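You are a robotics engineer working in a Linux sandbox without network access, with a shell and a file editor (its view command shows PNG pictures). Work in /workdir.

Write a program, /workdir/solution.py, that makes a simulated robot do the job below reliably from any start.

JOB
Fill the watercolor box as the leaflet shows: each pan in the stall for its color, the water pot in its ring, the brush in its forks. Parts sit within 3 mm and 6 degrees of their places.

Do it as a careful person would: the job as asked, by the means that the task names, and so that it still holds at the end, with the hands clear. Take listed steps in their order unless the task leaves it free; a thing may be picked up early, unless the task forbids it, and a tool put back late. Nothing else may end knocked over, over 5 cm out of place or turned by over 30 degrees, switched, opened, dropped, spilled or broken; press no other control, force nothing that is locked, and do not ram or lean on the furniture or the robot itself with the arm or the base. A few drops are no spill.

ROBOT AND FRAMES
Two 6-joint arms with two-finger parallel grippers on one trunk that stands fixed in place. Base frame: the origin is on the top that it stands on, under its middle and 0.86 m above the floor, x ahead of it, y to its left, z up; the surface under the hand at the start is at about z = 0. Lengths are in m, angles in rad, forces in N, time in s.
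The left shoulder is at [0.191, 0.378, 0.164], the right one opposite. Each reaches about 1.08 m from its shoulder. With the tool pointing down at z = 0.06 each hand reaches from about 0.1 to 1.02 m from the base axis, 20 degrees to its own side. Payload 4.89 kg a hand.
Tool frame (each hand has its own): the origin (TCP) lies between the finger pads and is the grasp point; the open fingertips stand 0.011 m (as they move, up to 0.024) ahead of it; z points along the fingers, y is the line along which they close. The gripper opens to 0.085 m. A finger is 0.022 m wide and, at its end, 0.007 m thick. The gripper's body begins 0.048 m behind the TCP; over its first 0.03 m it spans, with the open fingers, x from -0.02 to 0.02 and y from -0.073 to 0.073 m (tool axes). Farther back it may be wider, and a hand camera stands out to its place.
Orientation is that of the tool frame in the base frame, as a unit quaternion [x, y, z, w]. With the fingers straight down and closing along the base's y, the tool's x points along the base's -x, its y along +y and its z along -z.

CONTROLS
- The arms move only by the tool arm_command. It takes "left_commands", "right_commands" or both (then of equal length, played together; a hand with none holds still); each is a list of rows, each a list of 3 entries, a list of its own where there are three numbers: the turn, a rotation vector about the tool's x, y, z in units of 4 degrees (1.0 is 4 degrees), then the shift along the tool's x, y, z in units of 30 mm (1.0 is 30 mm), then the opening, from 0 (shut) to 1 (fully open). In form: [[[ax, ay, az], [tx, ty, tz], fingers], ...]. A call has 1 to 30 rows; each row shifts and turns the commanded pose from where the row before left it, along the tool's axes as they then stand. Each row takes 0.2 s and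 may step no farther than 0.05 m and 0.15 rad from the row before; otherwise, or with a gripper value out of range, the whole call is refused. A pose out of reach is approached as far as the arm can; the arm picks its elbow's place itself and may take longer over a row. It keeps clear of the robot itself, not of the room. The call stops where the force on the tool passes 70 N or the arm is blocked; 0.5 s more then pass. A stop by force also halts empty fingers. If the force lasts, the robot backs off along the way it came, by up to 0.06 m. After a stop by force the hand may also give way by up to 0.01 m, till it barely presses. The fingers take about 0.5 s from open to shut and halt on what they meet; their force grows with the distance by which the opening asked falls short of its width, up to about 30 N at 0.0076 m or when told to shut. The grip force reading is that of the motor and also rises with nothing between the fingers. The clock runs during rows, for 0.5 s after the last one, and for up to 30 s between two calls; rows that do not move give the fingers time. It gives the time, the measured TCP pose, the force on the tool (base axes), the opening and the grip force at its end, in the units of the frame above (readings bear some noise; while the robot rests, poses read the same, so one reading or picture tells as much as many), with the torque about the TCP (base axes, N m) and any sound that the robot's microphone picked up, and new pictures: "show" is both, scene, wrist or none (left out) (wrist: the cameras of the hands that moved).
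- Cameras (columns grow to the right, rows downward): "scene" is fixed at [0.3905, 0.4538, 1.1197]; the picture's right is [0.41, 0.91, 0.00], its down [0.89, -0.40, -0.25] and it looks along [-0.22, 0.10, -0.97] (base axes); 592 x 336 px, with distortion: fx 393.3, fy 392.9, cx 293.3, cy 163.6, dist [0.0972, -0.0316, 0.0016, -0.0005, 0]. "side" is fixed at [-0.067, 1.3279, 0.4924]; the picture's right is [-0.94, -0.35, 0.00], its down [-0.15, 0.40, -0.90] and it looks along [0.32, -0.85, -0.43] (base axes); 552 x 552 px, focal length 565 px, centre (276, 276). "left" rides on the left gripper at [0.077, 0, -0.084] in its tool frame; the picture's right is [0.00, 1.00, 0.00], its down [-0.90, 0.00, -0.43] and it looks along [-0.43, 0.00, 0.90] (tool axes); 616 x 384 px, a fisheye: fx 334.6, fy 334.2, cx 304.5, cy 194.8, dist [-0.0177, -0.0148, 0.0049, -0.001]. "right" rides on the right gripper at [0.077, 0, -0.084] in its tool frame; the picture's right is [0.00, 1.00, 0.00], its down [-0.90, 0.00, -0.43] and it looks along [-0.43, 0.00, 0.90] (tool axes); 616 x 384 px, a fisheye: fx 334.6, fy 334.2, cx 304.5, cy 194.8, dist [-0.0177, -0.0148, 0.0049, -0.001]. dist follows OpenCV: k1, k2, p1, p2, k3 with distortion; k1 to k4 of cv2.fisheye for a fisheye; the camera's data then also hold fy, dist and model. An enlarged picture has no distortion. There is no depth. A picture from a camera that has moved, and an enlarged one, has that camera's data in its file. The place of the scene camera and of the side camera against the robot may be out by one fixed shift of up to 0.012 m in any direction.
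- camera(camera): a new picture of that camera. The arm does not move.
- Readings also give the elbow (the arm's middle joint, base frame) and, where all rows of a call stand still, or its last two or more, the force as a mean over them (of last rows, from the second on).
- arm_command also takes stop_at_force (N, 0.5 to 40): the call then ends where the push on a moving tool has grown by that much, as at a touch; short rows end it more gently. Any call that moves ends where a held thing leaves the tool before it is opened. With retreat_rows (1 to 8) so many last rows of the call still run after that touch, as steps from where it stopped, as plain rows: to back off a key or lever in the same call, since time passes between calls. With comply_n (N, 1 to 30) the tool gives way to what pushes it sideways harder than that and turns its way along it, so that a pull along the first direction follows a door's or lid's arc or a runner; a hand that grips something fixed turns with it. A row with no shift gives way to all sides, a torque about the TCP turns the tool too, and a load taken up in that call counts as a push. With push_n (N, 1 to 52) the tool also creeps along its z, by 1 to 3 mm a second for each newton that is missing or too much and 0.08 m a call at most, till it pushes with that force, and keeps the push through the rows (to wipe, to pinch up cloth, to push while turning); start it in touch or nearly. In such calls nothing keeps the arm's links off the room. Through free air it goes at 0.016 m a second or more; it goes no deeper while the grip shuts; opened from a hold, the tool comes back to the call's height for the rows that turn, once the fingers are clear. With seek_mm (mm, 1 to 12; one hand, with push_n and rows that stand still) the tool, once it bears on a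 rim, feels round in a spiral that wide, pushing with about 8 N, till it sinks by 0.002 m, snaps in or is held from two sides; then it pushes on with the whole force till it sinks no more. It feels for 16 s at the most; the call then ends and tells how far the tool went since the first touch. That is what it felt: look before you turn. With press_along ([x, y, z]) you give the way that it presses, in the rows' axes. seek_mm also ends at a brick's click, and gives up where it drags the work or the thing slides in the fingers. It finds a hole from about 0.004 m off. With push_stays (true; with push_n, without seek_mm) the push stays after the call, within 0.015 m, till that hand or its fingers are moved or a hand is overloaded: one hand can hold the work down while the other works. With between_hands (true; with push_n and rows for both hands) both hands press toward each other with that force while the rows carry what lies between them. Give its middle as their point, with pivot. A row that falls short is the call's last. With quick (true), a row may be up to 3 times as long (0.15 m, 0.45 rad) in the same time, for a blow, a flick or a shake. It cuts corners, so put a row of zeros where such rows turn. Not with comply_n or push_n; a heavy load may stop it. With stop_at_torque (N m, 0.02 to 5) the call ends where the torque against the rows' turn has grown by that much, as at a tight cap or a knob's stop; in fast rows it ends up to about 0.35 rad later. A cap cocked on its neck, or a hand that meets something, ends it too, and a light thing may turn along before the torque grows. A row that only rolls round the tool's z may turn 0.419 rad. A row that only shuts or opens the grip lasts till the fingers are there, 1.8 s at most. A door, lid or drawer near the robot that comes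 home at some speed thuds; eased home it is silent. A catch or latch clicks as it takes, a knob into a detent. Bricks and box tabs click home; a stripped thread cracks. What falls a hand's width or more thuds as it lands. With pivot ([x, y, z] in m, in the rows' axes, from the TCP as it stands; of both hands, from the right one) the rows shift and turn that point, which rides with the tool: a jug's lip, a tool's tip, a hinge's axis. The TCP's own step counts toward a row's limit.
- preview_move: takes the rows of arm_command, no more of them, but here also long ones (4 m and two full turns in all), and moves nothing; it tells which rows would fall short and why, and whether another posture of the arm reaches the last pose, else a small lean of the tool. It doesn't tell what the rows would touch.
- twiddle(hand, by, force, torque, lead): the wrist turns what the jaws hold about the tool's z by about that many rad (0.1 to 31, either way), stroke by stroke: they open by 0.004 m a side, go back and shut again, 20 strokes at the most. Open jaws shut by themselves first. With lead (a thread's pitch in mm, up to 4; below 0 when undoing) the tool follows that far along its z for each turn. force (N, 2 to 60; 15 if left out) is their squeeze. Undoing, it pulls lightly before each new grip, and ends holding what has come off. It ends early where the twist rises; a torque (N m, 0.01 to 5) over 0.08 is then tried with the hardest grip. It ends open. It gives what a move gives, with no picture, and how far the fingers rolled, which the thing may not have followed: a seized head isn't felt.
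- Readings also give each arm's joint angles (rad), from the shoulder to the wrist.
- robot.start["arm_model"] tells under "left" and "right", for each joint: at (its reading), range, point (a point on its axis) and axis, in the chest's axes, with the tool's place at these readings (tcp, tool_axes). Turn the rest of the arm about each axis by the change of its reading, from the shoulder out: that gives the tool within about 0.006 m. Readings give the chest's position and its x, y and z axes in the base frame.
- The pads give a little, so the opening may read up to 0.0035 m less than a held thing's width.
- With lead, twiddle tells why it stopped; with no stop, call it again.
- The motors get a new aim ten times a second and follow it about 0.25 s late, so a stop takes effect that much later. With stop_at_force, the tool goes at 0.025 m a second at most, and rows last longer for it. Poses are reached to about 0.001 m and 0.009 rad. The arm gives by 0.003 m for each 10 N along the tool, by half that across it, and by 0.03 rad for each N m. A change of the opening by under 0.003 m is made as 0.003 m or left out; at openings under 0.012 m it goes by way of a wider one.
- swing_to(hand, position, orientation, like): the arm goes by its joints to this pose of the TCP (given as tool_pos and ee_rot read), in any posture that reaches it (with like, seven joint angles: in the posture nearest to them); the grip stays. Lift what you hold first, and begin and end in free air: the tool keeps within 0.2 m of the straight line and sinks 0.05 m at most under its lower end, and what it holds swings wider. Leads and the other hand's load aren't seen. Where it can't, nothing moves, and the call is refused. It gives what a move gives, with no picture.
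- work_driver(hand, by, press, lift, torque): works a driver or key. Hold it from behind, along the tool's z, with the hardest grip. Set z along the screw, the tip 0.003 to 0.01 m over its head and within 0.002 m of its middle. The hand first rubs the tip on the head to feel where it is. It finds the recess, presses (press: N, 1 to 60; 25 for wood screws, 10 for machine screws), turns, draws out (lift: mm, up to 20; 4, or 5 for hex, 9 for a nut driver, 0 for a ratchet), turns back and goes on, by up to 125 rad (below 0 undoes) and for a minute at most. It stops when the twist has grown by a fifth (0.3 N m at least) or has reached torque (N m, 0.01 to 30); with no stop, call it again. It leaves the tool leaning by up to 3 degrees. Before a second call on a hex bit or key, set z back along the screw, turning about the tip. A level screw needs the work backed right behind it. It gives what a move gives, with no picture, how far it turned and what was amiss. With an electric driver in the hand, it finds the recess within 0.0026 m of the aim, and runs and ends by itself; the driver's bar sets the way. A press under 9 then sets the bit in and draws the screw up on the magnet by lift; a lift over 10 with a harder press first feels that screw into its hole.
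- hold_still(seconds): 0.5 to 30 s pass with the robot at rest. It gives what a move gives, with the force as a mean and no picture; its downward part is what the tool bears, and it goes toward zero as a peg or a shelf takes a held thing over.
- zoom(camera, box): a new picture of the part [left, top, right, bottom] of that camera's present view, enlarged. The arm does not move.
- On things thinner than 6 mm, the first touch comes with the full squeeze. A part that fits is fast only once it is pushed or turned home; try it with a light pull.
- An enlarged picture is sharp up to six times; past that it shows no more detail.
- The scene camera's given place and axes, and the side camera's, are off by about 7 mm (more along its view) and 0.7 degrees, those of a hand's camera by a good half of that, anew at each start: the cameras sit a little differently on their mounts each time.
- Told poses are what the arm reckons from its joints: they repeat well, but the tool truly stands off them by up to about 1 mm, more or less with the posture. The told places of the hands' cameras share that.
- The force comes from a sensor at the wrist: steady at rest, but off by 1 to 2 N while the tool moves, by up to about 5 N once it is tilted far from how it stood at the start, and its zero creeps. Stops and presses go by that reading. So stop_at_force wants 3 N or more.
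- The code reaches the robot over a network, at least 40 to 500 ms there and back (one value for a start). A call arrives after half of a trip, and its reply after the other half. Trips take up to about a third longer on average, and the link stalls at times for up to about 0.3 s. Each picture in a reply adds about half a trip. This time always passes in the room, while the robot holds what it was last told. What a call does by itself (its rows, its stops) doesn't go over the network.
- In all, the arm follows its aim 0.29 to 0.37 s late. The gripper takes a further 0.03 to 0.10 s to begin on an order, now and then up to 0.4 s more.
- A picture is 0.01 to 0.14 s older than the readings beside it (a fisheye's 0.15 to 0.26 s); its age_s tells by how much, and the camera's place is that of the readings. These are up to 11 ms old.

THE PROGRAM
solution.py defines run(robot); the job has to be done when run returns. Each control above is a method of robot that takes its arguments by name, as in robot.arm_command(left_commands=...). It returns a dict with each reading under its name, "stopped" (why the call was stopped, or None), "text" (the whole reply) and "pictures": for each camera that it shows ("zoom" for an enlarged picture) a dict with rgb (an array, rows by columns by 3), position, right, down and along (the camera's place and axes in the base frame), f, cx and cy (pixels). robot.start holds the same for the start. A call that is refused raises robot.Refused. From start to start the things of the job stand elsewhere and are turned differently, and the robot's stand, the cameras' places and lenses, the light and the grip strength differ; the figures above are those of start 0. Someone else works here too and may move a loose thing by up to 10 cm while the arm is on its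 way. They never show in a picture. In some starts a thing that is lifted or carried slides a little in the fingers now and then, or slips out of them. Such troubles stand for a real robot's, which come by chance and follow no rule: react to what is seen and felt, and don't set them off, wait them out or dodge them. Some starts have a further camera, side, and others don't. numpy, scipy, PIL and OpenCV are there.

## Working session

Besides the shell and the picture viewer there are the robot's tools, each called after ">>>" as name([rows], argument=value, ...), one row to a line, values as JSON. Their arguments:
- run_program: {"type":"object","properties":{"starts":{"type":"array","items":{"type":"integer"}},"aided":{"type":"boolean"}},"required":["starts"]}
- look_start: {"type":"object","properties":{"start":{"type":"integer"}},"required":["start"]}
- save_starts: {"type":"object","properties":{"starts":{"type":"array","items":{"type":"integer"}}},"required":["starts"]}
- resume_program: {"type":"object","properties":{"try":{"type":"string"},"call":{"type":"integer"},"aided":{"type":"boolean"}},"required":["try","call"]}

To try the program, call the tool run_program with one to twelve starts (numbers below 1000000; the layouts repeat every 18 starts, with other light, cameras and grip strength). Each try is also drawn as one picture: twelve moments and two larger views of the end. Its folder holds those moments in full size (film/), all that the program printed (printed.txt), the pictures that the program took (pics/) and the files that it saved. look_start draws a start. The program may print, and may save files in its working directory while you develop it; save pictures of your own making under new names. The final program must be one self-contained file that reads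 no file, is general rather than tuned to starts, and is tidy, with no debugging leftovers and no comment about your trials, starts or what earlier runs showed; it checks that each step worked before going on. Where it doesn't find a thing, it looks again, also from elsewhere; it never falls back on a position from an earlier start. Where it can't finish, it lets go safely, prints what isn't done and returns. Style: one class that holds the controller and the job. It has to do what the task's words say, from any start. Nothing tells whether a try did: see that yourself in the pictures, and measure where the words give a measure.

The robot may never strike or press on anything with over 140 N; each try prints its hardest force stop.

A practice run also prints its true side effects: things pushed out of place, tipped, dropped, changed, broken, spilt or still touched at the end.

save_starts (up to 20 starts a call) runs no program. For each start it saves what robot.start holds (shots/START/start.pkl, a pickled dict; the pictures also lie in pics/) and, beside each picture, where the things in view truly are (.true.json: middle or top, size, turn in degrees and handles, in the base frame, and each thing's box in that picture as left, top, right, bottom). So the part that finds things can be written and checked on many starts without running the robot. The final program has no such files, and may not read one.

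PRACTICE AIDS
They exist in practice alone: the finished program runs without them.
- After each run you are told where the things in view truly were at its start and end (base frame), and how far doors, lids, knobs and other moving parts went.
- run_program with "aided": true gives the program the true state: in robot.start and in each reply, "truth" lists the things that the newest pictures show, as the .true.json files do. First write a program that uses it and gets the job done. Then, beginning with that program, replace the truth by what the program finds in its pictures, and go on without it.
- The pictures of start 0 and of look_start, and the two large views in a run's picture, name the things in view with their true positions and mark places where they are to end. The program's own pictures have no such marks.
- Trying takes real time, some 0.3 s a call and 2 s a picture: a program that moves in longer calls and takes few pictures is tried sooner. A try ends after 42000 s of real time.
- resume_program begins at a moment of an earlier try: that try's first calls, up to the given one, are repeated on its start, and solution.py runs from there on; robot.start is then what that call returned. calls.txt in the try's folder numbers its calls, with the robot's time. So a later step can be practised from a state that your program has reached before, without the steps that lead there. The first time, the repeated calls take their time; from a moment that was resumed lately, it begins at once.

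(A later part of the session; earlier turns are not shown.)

```bash
cd /workdir && ls -la && wc -l job.py && cat mk.sh
```

```text
total 25904
drwxr-xr-x  8 agent agent     4096 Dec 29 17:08 .
drwxr-xr-x 22 root  root      4096 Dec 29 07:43 ..
drwxr-xr-x  2 agent agent     4096 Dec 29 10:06 __pycache__
-rw-r--r--  1 agent agent      677 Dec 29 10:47 a1.py
-rw-r--r--  1 agent agent      584 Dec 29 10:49 b1.py
-rw-r--r--  1 agent agent     2855 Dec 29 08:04 ba.py
-rw-r--r--  1 agent agent     2864 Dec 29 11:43 bench.py
-rw-r--r--  1 agent agent     1599 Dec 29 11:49 bench2.py
-rw-r--r--  1 agent agent      392 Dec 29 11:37 c1.py
-rw-r--r--  1 agent agent      533 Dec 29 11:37 c2.py
-rw-r--r--  1 agent agent      435 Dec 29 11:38 c3.py
-rw-r--r--  1 agent agent      567 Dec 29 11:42 c4.py
-rw-r--r--  1 agent agent     6672 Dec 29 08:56 cal.pkl
-rw-r--r--  1 agent agent     6274 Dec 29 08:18 core0.py
-rw-r--r--  1 agent agent      277 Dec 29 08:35 data.py
-rw-r--r--  1 agent agent     1757 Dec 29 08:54 dev.py
-rw-r--r--  1 agent agent     5806 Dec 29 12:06 devrun.py
-rw-r--r--  1 agent agent     2333 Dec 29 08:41 g1.py
-rw-r--r--  1 agent agent  2751751 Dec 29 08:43 g2.pkl
-rw-r--r--  1 agent agent     1195 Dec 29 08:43 g2.py
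-rw-r--r--  1 agent agent  2752942 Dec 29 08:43 g3.pkl
-rw-r--r--  1 agent agent     1527 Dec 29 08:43 g3.py
-rw-r--r--  1 agent agent 20541307 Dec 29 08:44 g4.pkl
-rw-r--r--  1 agent agent      733 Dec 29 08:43 g4.py
-rw-r--r--  1 agent agent     1265 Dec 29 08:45 g5.py
-rw-r--r--  1 agent agent      650 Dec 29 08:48 g6.py
-rw-r--r--  1 agent agent     1923 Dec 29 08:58 g7.py
-rw-r--r--  1 agent agent     1703 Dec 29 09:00 g8.py
-rw-r--r--  1 agent agent      560 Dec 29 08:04 he0.npy
-rw-r--r--  1 agent agent    58597 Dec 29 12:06 job.py
-rw-r--r--  1 agent agent    26334 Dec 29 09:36 job_perc.py
-rw-r--r--  1 agent agent    52052 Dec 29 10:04 job_v1.py
-rw-r--r--  1 agent agent    54298 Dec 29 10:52 job_v2.py
-rw-r--r--  1 agent agent     4405 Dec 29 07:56 lib.py
-rw-r--r--  1 agent agent      696 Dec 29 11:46 m1.py
-rw-r--r--  1 agent agent     1955 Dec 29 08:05 m2.py
-rwxr-xr-x  1 agent agent      338 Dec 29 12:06 mk.sh
-rw-r--r--  1 agent agent      831 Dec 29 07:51 mont.py
-rw-r--r--  1 agent agent     1626 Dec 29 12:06 p1.py
drwxr-xr-x  2 agent agent     4096 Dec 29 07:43 pics
-rw-r--r--  1 agent agent     1878 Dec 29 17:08 rp.py
drwxr-xr-x 51 agent agent     4096 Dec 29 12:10 runs
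-rw-r--r--  1 agent agent     2186 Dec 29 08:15 sc.py
-rw-r--r--  1 agent agent     2480 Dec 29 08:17 sc2.py
drwxr-xr-x 20 agent agent     4096 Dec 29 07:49 shots
-rw-r--r--  1 agent agent      446 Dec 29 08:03 show.py
-rw-r--r--  1 agent agent    64348 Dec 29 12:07 solution.py
drwxr-xr-x  3 agent agent     4096 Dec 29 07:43 start0
-rw-r--r--  1 agent agent     1169 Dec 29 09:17 t1.py
-rw-r--r--  1 agent agent      175 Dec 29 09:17 t1.sh
-rw-r--r--  1 agent agent      512 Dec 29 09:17 t1s.py
-rw-r--r--  1 agent agent      768 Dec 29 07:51 tr.py
-rw-r--r--  1 agent agent      971 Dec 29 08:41 v0.py
drwxr-xr-x  2 agent agent     4096 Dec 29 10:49 viz
1116 job.py
#!/bin/sh
# dev build: job.py + logging subclass in one file; arg = share of pans to drop on purpose
( cat job.py; echo; echo; grep -v -e '^import job' -e '^from job import' -e '^sys.path.insert' devrun.py | sed "s/^FAULT=0/FAULT=${1:-0}/" ) > solution.py
python -c "import ast;ast.parse(open('solution.py').read())" && wc -l solution.py
```

```bash
cd /workdir && sed -n 1,420p job.py
```

```text
"""Fills the watercolor box as its leaflet shows, with the left arm and its hand camera.

Poses are 4 x 4 matrices. A block is a 4 x 4 matrix that maps the cube [-1, 1]^3 onto a cuboid.
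The box frame has its origin in the middle of the tray's floor, x toward the lid and z up.
"""
import functools
import itertools
from types import SimpleNamespace

import cv2
import numpy as np
from scipy.ndimage import gaussian_filter1d
from scipy.optimize import least_squares
from scipy.spatial.transform import Rotation, Slerp

MM = 0.001
UP = np.array([0.0, 0.0, 1.0])
CUBE = np.array(list(itertools.product((-1.0, 1.0), repeat=3)))


def unit(vectors):
    return vectors / np.maximum(np.linalg.norm(vectors, axis=-1, keepdims=True), 1e-15)


def turn(rotation_vector):
    return Rotation.from_rotvec(rotation_vector).as_matrix()


def pose(position=(0, 0, 0), axes=np.eye(3)):
    matrix = np.eye(4)
    matrix[:3, :3], matrix[:3, 3] = axes, position
    return matrix


def spin(x=0, y=0, z=0):
    """A pure turn about x, then y, then z, in degrees."""
    return pose(axes=Rotation.from_euler("xyz", (x, y, z), degrees=True).as_matrix())


def nudge(step):
    return pose(step[:3], turn(step[3:6]))


def offset(first, second):
    """The step that nudges the first pose to the second."""
    step = np.linalg.inv(first) @ second
    return np.r_[step[:3, 3], Rotation.from_matrix(step[:3, :3]).as_rotvec()]


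def levelled(where, height):
    """A pose set upright at this height."""
    return pose((*where[:2, 3], height)) @ spin(z=np.degrees(np.arctan2(where[1, 0], where[0, 0])))


def raised(poses, height):
    return pose(height * UP) @ poses


def apply(poses, points):
    return points @ np.swapaxes(poses[..., :3, :3], -1, -2) + poses[..., None, :3, 3]


def apart(first, second):
    """Distance and angle between poses."""
    step = np.linalg.inv(first) @ second
    return (np.linalg.norm(step[..., :3, 3], axis=-1),
            Rotation.from_matrix(step[..., :3, :3]).magnitude())


def best(scored):
    """Of (thing, score) pairs, the one with the highest score."""
    return max(scored, key=lambda pair: pair[1], default=(None, 0))


def pointing_down(yaw, lean):
    """The tool turned by yaw and leaning about its closing axis; lean > 0 lifts the camera."""
    return spin(y=lean, z=yaw) @ spin(y=180)


def block(x, y, z):
    """The block that spans three ranges given in mm."""
    spans = MM * np.array([x, y, z])
    return pose(spans.mean(1), np.diag(np.ptp(spans, axis=1) / 2))


def separation(first, second):
    """How far blocks stand apart along their best separating axis; below 0 where they overlap."""
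    edges = np.swapaxes(np.concatenate([first[:, :3, :3], second[:, :3, :3]], 2), 1, 2)
    crossed = np.cross(edges[:, :3, None], edges[:, None, 3:]).reshape(-1, 9, 3)
    axes = unit(np.concatenate([edges, crossed + 1e-13], 1))
    between = np.abs(axes @ (first - second)[:, :3, 3:])[..., 0]
    return (between - np.abs(axes @ np.swapaxes(edges, 1, 2)).sum(2)).max(1)


def clearance(blocks, obstacles, margins):
    """For each set of blocks, its least gap to the obstacles as a share of their margins, up to 1."""
    shares = np.ones(blocks.shape[:2])
    for obstacle, margin in zip(obstacles, np.broadcast_to(margins, len(obstacles))):
        halves = np.linalg.norm(obstacle[:3, :3], axis=0)
        local = np.abs((np.linalg.inv(obstacle)[:3] * halves[:, None]) @ blocks)
        near = (local[..., 3] - local[..., :3].sum(-1) - halves).max(-1) < shares * margin
        if near.any():
            gaps = separation(blocks[near], np.tile(obstacle, (near.sum(), 1, 1)))
            shares[near] = np.minimum(shares[near], gaps / margin)
    return shares.min(1)


def off_segment(points, start, end):
    """For each set of points, their distances from its line segment."""
    way, offsets = (end - start)[:, None], points - start[:, None]
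    share = np.clip((offsets * way).sum(2) / (way * way).sum(2), 0, 1)[..., None]
    return np.linalg.norm(offsets - share * way, axis=2)


def hidden(eye, points, blocks):
    """Which points lie behind or in one of the blocks, seen from the eye."""
    inverse = np.linalg.inv(blocks)
    start = apply(inverse, eye[None])
    way = apply(inverse, points) - start + 1e-12
    low, high = (-1 - start) / way, (1 - start) / way
    enter, leave = np.minimum(low, high).max(2), np.maximum(low, high).min(2)
    return ((enter < leave) & (enter < 1) & (leave > 0)).any(0)


def rounded(x, y, z, radius):
    """Corner points of a block with rounded edges, in mm."""
    inner = [(low + radius, high - radius) for low, high in (x, y, z)]
    bulges = unit(np.array(list(itertools.product((0, 1), repeat=3))[1:]) * CUBE[:, None])
    return (apply(block(*inner), CUBE)[:, None] + MM * radius * bulges).reshape(-1, 3)


def circle(radius, height):
    angles = np.linspace(0, 2 * np.pi, 36, endpoint=False)
    return MM * np.c_[radius * np.cos(angles), radius * np.sin(angles), np.full(36, height)]


def rod(*rings):
    """Points on a round rod along y with these (radius, y) rings."""
    return np.concatenate([circle(*ring)[:, [0, 2, 1]] for ring in rings])


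def rectangle(x, y):
    return MM * np.array([(x[0], y[0], 0), (x[1], y[0], 0), (x[1], y[1], 0), (x[0], y[1], 0)])


def face(x, z):
    """A grid of points, 1 mm apart, on a face that a pad may bear on."""
    return MM * np.array([(a, 0, b) for a in np.arange(x[0], x[1] + 0.1)
                          for b in np.arange(z[0], z[1] + 0.1)])


def fingertip(width):
    """How far the fingertips stand ahead of the TCP at this opening."""
    return 0.024 - 0.057 + np.sqrt(0.057 ** 2 - (width / 2 - 0.005) ** 2)


def holds(*grips):
    """Tool poses in a part's frame that hold it, their widths and how poor each hold is.

    A grip is a frame with y across the jaws, the width, the face that the pads bear on, and how
    many of its points make a full hold.
    """
    turns = np.array([spin(y=angle) for angle in range(0, 360, 5)])
    found = []
    for frame, width, points, enough in grips:
        tip = fingertip(width)
        shifts = np.array([pose((MM * aside, 0, MM * deep - tip))
                           for aside in range(-12, 13, 3) for deep in np.arange(-12, 9, 1.25)])
        tools = (turns[:, None] @ shifts).reshape(-1, 4, 4)
        x, _, z = apply(np.linalg.inv(tools), points).T
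        covered = (np.abs(x) < 10.5 * MM) & (z < tip - 0.5 * MM)
        share = covered.sum(0) / enough
        aside = points[:, 0] @ covered / np.maximum(covered.sum(0), 1)
        poor = 4 * np.maximum(0, 1 - share) ** 2 + 0.5 * (aside / (6 * MM)) ** 2
        usable = (share > 0.3) & (poor < 3)
        found.append((frame @ tools[usable], np.full(usable.sum(), width), poor[usable]))
    tools, widths, poor = map(np.concatenate, zip(*found))
    return SimpleNamespace(tools=tools, widths=widths, poor=poor)


# The leaflet's rows in the order of its steps, each from the ring's end: x in the box, colors.
ROWS = ((31, ("purple", "pink", "red", "orange", "yellow")),
        (-31, ("black", "brown", "green", "teal", "blue")))
# A fork stands at the end of stalls 0 and 3, so they are filled first, by the pans' long sides.
STALL_ORDER = (0, 3, 1, 2, 4)

# Colors as log(red / green) and log(blue / green) under white light.
TINTS = {"purple": (0.36, 0.68), "pink": (0.48, 0.22), "red": (1.05, -0.09),
         "orange": (0.57, -0.68), "yellow": (0.09, -1.15), "brown": (0.35, -0.22),
         "green": (-0.38, -0.75), "teal": (-0.82, 0.03), "blue": (-0.2, 0.73),
         "grey": (0.0, 0.0), "black": (0.0, 0.0), "wood": (0.15, -0.22), "oak": (0.24, -0.42)}

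FLOOR_HEIGHT = 12 * MM
RIM = rectangle((-59.5, 59.5), (-105.4, 105.4))
RIM_HEIGHT = 4 * MM
LID = rectangle((66.35, 160.3), (-108, 108))
WELLS = [rectangle((75.2, 153.35), (y - 30.07, y + 30.07)) for y in (-68.2, 0, 68.2)]
BOARD = block((-71, 170), (-310, 310), (-40, -4))
FIXTURES = np.array(
    [block((-900, 900), (-900, 900), (-90, -12)), BOARD,
     block((-62, 62), (-108, 108), (-9, 5.5)), block((62, 161), (-108, 108), (-9, 0.5)),
     block((1.5, 46.5), (-97.5, -52.5), (0, 8))]
    + [block((-8, 8), (y - 2.5, y + 2.5), (0, 20)) for y in (-20, 45)]
    + [block((-8, 8), (y - 1.3, y + 1.3), (0, 18)) for y in (-48, 73.3)])

# Beyond the board stand the leaflet and other things; the hand keeps out of there if it can.
SURROUNDINGS = np.array(
    [block((215, 600), (-600, 600), (-12, 90)),
     pose((0.198, 0, -0.012)) @ spin(y=27) @ block((0, 300), (-600, 600), (0, 300))]
    + [spin(z=z) @ pose((0.365, 0, -0.012)) @ spin(y=25) @ block((0, 300), (-600, 600), (0, 150))
       for z in (90, -90)])

# The spots from over which the parts are sought, in the box frame.
SURVEYED = MM * np.array([(50, 240, 0), (50, -240, 0), (50, 0, 0), (-40, 280, 0), (-40, -280, 0),
                          (150, 180, 0), (150, -180, 0), (100, 340, 0), (100, -340, 0)])

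CAMERA = pose((0.077, 0, -0.084), turn([0, -0.4456, 0])) @ spin(z=90)
HAND_BALLS = MM * np.array(
    [(0, 0, z, 40) for z in (-290, -242, -210, -180, -150, -125)]
    + [(83, 0, -104, 20), (-45, 0, -105, 20)]
    + [(0, side * y, z, radius) for side in (-1, 1)
       for y, z, radius in ((58, -75, 22), (58.5, -40, 22), (48.5, 5, 13))])
FULLY_OPEN = 85 * MM
HOVER = 35 * MM
REACHES = (5, 3, 2, 1.3, 0.8, 0.5)
ATTEMPTS = 6

# Of each kind of part: its shape, the spot and area (mm^2) of its color seen from above, the ways
# it may rest, the turns that leave it alike, its grasps and how high over its seat it is let go.
PAN = SimpleNamespace(
    body=block((-18, 18), (-12, 12), (-8, 8)),
    paint=np.maximum(rounded((-17.3, 17.3), (-11.3, 11.3), (2.9, 8), 1.4), (-1, -1, 4.3 * MM)),
    shell=rounded((-18, 18), (-12, 12), (-8, 4.3), 0.9),
    spot=MM * np.array([0, 0, 7.5]), area=(40, 1200),
    rests=[spin(), spin(x=25), spin(x=-25), spin(y=25), spin(y=-25), spin(z=90),
           spin(x=90), spin(x=-90), spin(y=90, z=90), spin(y=-90, z=90),
           spin(x=180), spin(x=180, z=90)],
    alike=np.array([spin(), spin(z=180)]),
    grasps=holds((spin(), 24 * MM, face((-17, 17), (-7, 4)), 60),
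                 (spin(z=90), 36 * MM, face((-11, 11), (-7, 4)), 60)),
    overturned=-0.5, drop=1.5 * MM)
POT = SimpleNamespace(
    body=block((-19, 19), (-19, 19), (-17, 17)),
    wall=np.concatenate([circle(19, -17), circle(19, 16), circle(17.5, 17)]),
    rims=[circle(15.95, 16), circle(17.47, 17), circle(18.97, 16)], floor=circle(15.95, -14.3),
    spot=MM * np.array([0, 0, 17]), area=(250, 1600),
    rests=[spin()] + [spin(x=25, z=z) for z in range(0, 360, 60)]
    + [spin(x=90, z=z) for z in range(0, 360, 45)] + [spin(x=180)],
    alike=np.array([spin(z=z) for z in range(0, 360, 15)]),
    grasps=holds((spin(), 38 * MM, face((-3, 3), (-15, 15)), 90)),
    overturned=0.5, drop=1.0 * MM)
BRUSH = SimpleNamespace(
    body=block((-4.5, 4.5), (-58, 58), (-4.5, 4.5)),
    handle=rod((4.5, -18.5), (4.5, 52.5), (3, 57.2), (0.5, 57.6)),
    ferrule=rod((3.5, -39), (4.4, -18.5)),
    spot=MM * np.array([0, 19.5, 0]), area=(200, 1200),
    rests=[spin(z=90), spin(z=-90)],
    alike=np.array([spin()]),
    grasps=holds(*[(spin(z=z), 9 * MM, face((-15, 15), (-2, -1)), 14) for z in (90, -90)]),
    overturned=-1, drop=3.5 * MM)


class Job:
    """The arm's controller, the reading of its pictures and the job itself."""

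    def __init__(self, robot):
        self.robot = robot
        self.state = robot.start
        self.lens = robot.start["pictures"]["left"]
        self.base = np.add(robot.start["arm_model"]["left"]["point"][0],
                           robot.start["chest position"])
        self.width = FULLY_OPEN
        self.camera_fix = np.eye(4)
        self.cast, self.white = np.zeros(2), 200.0
        self.off_centre = 0.0
        self.box = None
        self.held = None
        seats = [(f"{colors[k]} pan", PAN, colors[k], (x, 28 * k - 28, 8))
                 for x, colors in ROWS for k in STALL_ORDER]
        seats += [("water pot", POT, "grey", (24, -75, 17)),
                  ("brush", BRUSH, "red", (0, 12.6, 16.5))]
        self.parts = [SimpleNamespace(name=name, kind=kind, tint=tint, pose=None, done=False,
                                      seat=pose(MM * np.array(seat)))
                      for name, kind, tint, seat in seats]

    # ------------------------------------------------------------------ the hand

    def tool(self, hand="left"):
        return pose(self.state[f"{hand}_tool_pos"],
                    Rotation.from_quat(self.state[f"{hand}_ee_rot"]).as_matrix())

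    def hand(self, width):
        """The blocks of the hand in the tool frame, the pads first."""
        half, tip = width / 2 / MM, fingertip(width) / MM
        fingers = [block((-x, x), (side * half, side * (half + thick)), (tip - far, tip - near))
                   for x, thick, near, far in ((11, 7.5, 0, 38), (11, 15, 10, 38), (18, 31, 34, 62))
                   for side in (-1, 1)]
        return np.array(fingers + [block((-20, 20), (-72, 72), (-105, -52)),
                                   block((-40, 40), (-40, 40), (-290, -90)),
                                   block((-56, 102), (-20, 20), (-128, -84))])

    # ------------------------------------------------------------------ the arm

    def posture(self, tools):
        """The links of the arm, elbow up, at these tool poses."""
        across, along = tools[:, :3, 0], tools[:, :3, 2]
        wrist = tools[:, :3, 3] - 0.242 * along
        x, y, _ = (wrist - self.base).T
        heading = np.arctan2(y, x) + np.arcsin(np.minimum(1, 0.134 / np.hypot(x, y)))
        ahead = np.c_[np.cos(heading), np.sin(heading), np.zeros(len(tools))]
        aside = np.cross(ahead, UP)
        link = unit(np.cross(aside, along))
        stretch = wrist - 0.1 * link - self.base
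        out, up = (stretch * ahead).sum(1), stretch[:, 2]
        span = np.hypot(out, up)
        lift = np.arctan2(out, up) - np.arccos(
            np.clip((0.425 ** 2 + span ** 2 - 0.392 ** 2) / (0.85 * span), -1, 1))
        upper = ahead * np.sin(lift)[:, None] + UP * np.cos(lift)[:, None]
        roll = np.arctan2((np.cross(link, across) * along).sum(1), -(link * across).sum(1))
        base = np.broadcast_to(self.base, aside.shape)
        return SimpleNamespace(
            link=link, roll=roll,
            possible=((np.hypot(x, y) > 0.15) & (span > 0.13) & (span < 0.8)
                      & (np.abs(roll) < 2.98) & (np.abs(heading) < 2.9)),
            wrist=np.stack([wrist - 0.12 * link, wrist - 0.1 * link - 0.147 * aside,
                            wrist - 0.1 * link - 0.1 * aside], 1),
            body=[(base - 0.13 * UP, base + 0.02 * UP, 0.064),
                  (base + 0.04 * aside, base + 0.163 * aside, 0.04),
                  (base + 0.138 * aside, base + 0.138 * aside + 0.4 * upper, 0.052)])

    def leeway(self, tools):
        """How far the hand and wrist stay from where the arm would refuse to go on."""
        arm = self.posture(tools)
        centres = np.concatenate([apply(tools, HAND_BALLS[:, :3]), arm.wrist], 1)
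        radii = np.r_[HAND_BALLS[:, 3], 0.04, 0.04, 0.04]
        gaps = [(off_segment(centres, start, end) - radius - radii).min(1)
                for start, end, radius in arm.body]
        joints = np.concatenate([arm.wrist, arm.body[-1][1][:, None]], 1)
        off_trunk = np.linalg.norm(joints[..., :2], axis=2).min(1) - 0.16
        return np.where(arm.possible, np.minimum(np.min(gaps, 0) - 0.032, off_trunk), -1)

    def obstacles(self, but=None):
        """The blocks of the box and of the parts, and the margins that they want."""
        parts = [part for part in self.parts if part is not but and part.pose is not None]
        return ([*self.box @ FIXTURES] + [part.pose @ part.kind.body for part in parts],
                [2.5 * MM] * len(FIXTURES) + [(2.5 if part.done else 7) * MM for part in parts])

    def room(self, tools):
        """The share of a wide berth that the hand and its load have at these poses."""
        blocks = self.hand(self.state["left_opening"])
        if self.held:
            blocks = np.array([*blocks, self.held.pose @ self.held.part.kind.body])
        if self.box is None:
            obstacles = [block((-900, 900), (-900, 1500), (0, 265))]
        else:
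            obstacles = [*self.obstacles(self.held and self.held.part)[0], *self.box @ SURROUNDINGS]
        return clearance(tools[:, None] @ blocks, obstacles, 10 * MM)

    def travel(self, tools):
        """A measure of the way from the present pose to these."""
        here = self.tool()
        return (np.abs(self.posture(tools).roll - self.posture(here[None]).roll)
                + 3 * np.linalg.norm(tools[:, :3, 3] - here[:3, 3], axis=1))

    def arc(self, ends, rise, righting, radius):
        """Poses that lead round the arm's base; midway the tool rises, rights itself and keeps out."""
        share = np.linspace(0, 1, 50)[:, None]
        hump = np.minimum(1, 2.5 * np.sin(np.pi * share))

        def between(pair):
            return pair[0] * (1 - share) + pair[1] * share

        x, y, z = ends[:, :3, 3].T - self.base[:, None]
        bearings, radii = np.arctan2(y, x), between(np.hypot(x, y))
        outward = turn(between(bearings) * UP)
        places = np.c_[radii + np.maximum(0, radius - radii) * hump, 0 * share, between(z) + rise * hump]
        leans = between(np.einsum("nij,nj->ni", turn(-bearings[:, None] * UP), ends[:, :3, 2]))
        along = unit(np.einsum("nij,nj->ni", outward, leans * (1 - righting * hump * (1, 1, 0))))
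        tools = np.tile(np.eye(4), (len(share), 1, 1))
        tools[:, :3, 2], tools[:, :3, 3] = along, self.base + np.einsum("nij,nj->ni", outward, places)
        link, roll = self.posture(tools).link, between(self.posture(ends).roll)
        tools[:, :3, 0] = -link * np.cos(roll) - np.cross(link, along) * np.sin(roll)
        tools[:, :3, 1] = np.cross(along, tools[:, :3, 0])
        return tools

    def route(self, goal):
        """The lowest free way to a pose, or None."""
        ends = np.array([self.tool(), goal])
        leeway, room = min(0, self.leeway(ends).min()) - 2 * MM, self.room(ends).min() - 0.15
        for shape in itertools.product((0, 0.02, 0.05, 0.12, 0.2), (0, 1), (0, 0.26, 0.32)):
            tools = self.arc(ends, *shape)
            if self.leeway(tools).min() >= leeway and self.room(tools).min() >= room:
                return tools
        return None

    def command(self, steps, hand="left", **options):
        """Plays steps of the tool; ends with an error if the load is lost on the way."""
        opening = self.width / FULLY_OPEN if hand == "left" else 1.0
        rows = [[(Rotation.from_matrix(step[:3, :3]).as_rotvec() / np.radians(4)).tolist(),
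                 (step[:3, 3] / 0.03).tolist(), float(np.clip(opening, 0, 1))] for step in steps]
        self.state = self.robot.arm_command(**{f"{hand}_commands": rows}, **options)
        if self.held:
            self.held.part.pose = self.tool() @ self.held.pose
            if not -4 * MM < self.state["left_opening"] - self.held.width < 2 * MM:
                self.held = None
                raise RuntimeError("it isn't held as it should be")

    def move(self, poses, hand="left", stride=0.04, **options):
        """Leads the tool through the poses; tells whether it got to the end without a stop."""
        poses = np.array([self.tool(hand), *poses])
        distances, angles = apart(poses[:-1], poses[1:])
        times = np.r_[0, np.cumsum(np.maximum(distances, angles / 3) / stride + 1e-9)]
        ticks = np.linspace(0, times[-1], int(np.ceil(times[-1])) + 1)[1:]
        places = np.transpose([np.interp(ticks, times, column) for column in poses[:, :3, 3].T])
        turns = Slerp(times, Rotation.from_matrix(poses[:, :3, :3]))(ticks).as_matrix()
        waypoints = [pose(*waypoint) for waypoint in zip(places, turns)] + [poses[-1]] * 2
        for first in range(0, len(waypoints), 30):
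            leg = np.array([self.tool(hand), *waypoints[first:first + 30]])
            self.command(np.linalg.inv(leg[:-1]) @ leg[1:], hand, **options)
            distance, angle = apart(leg[-1], self.tool(hand))
```

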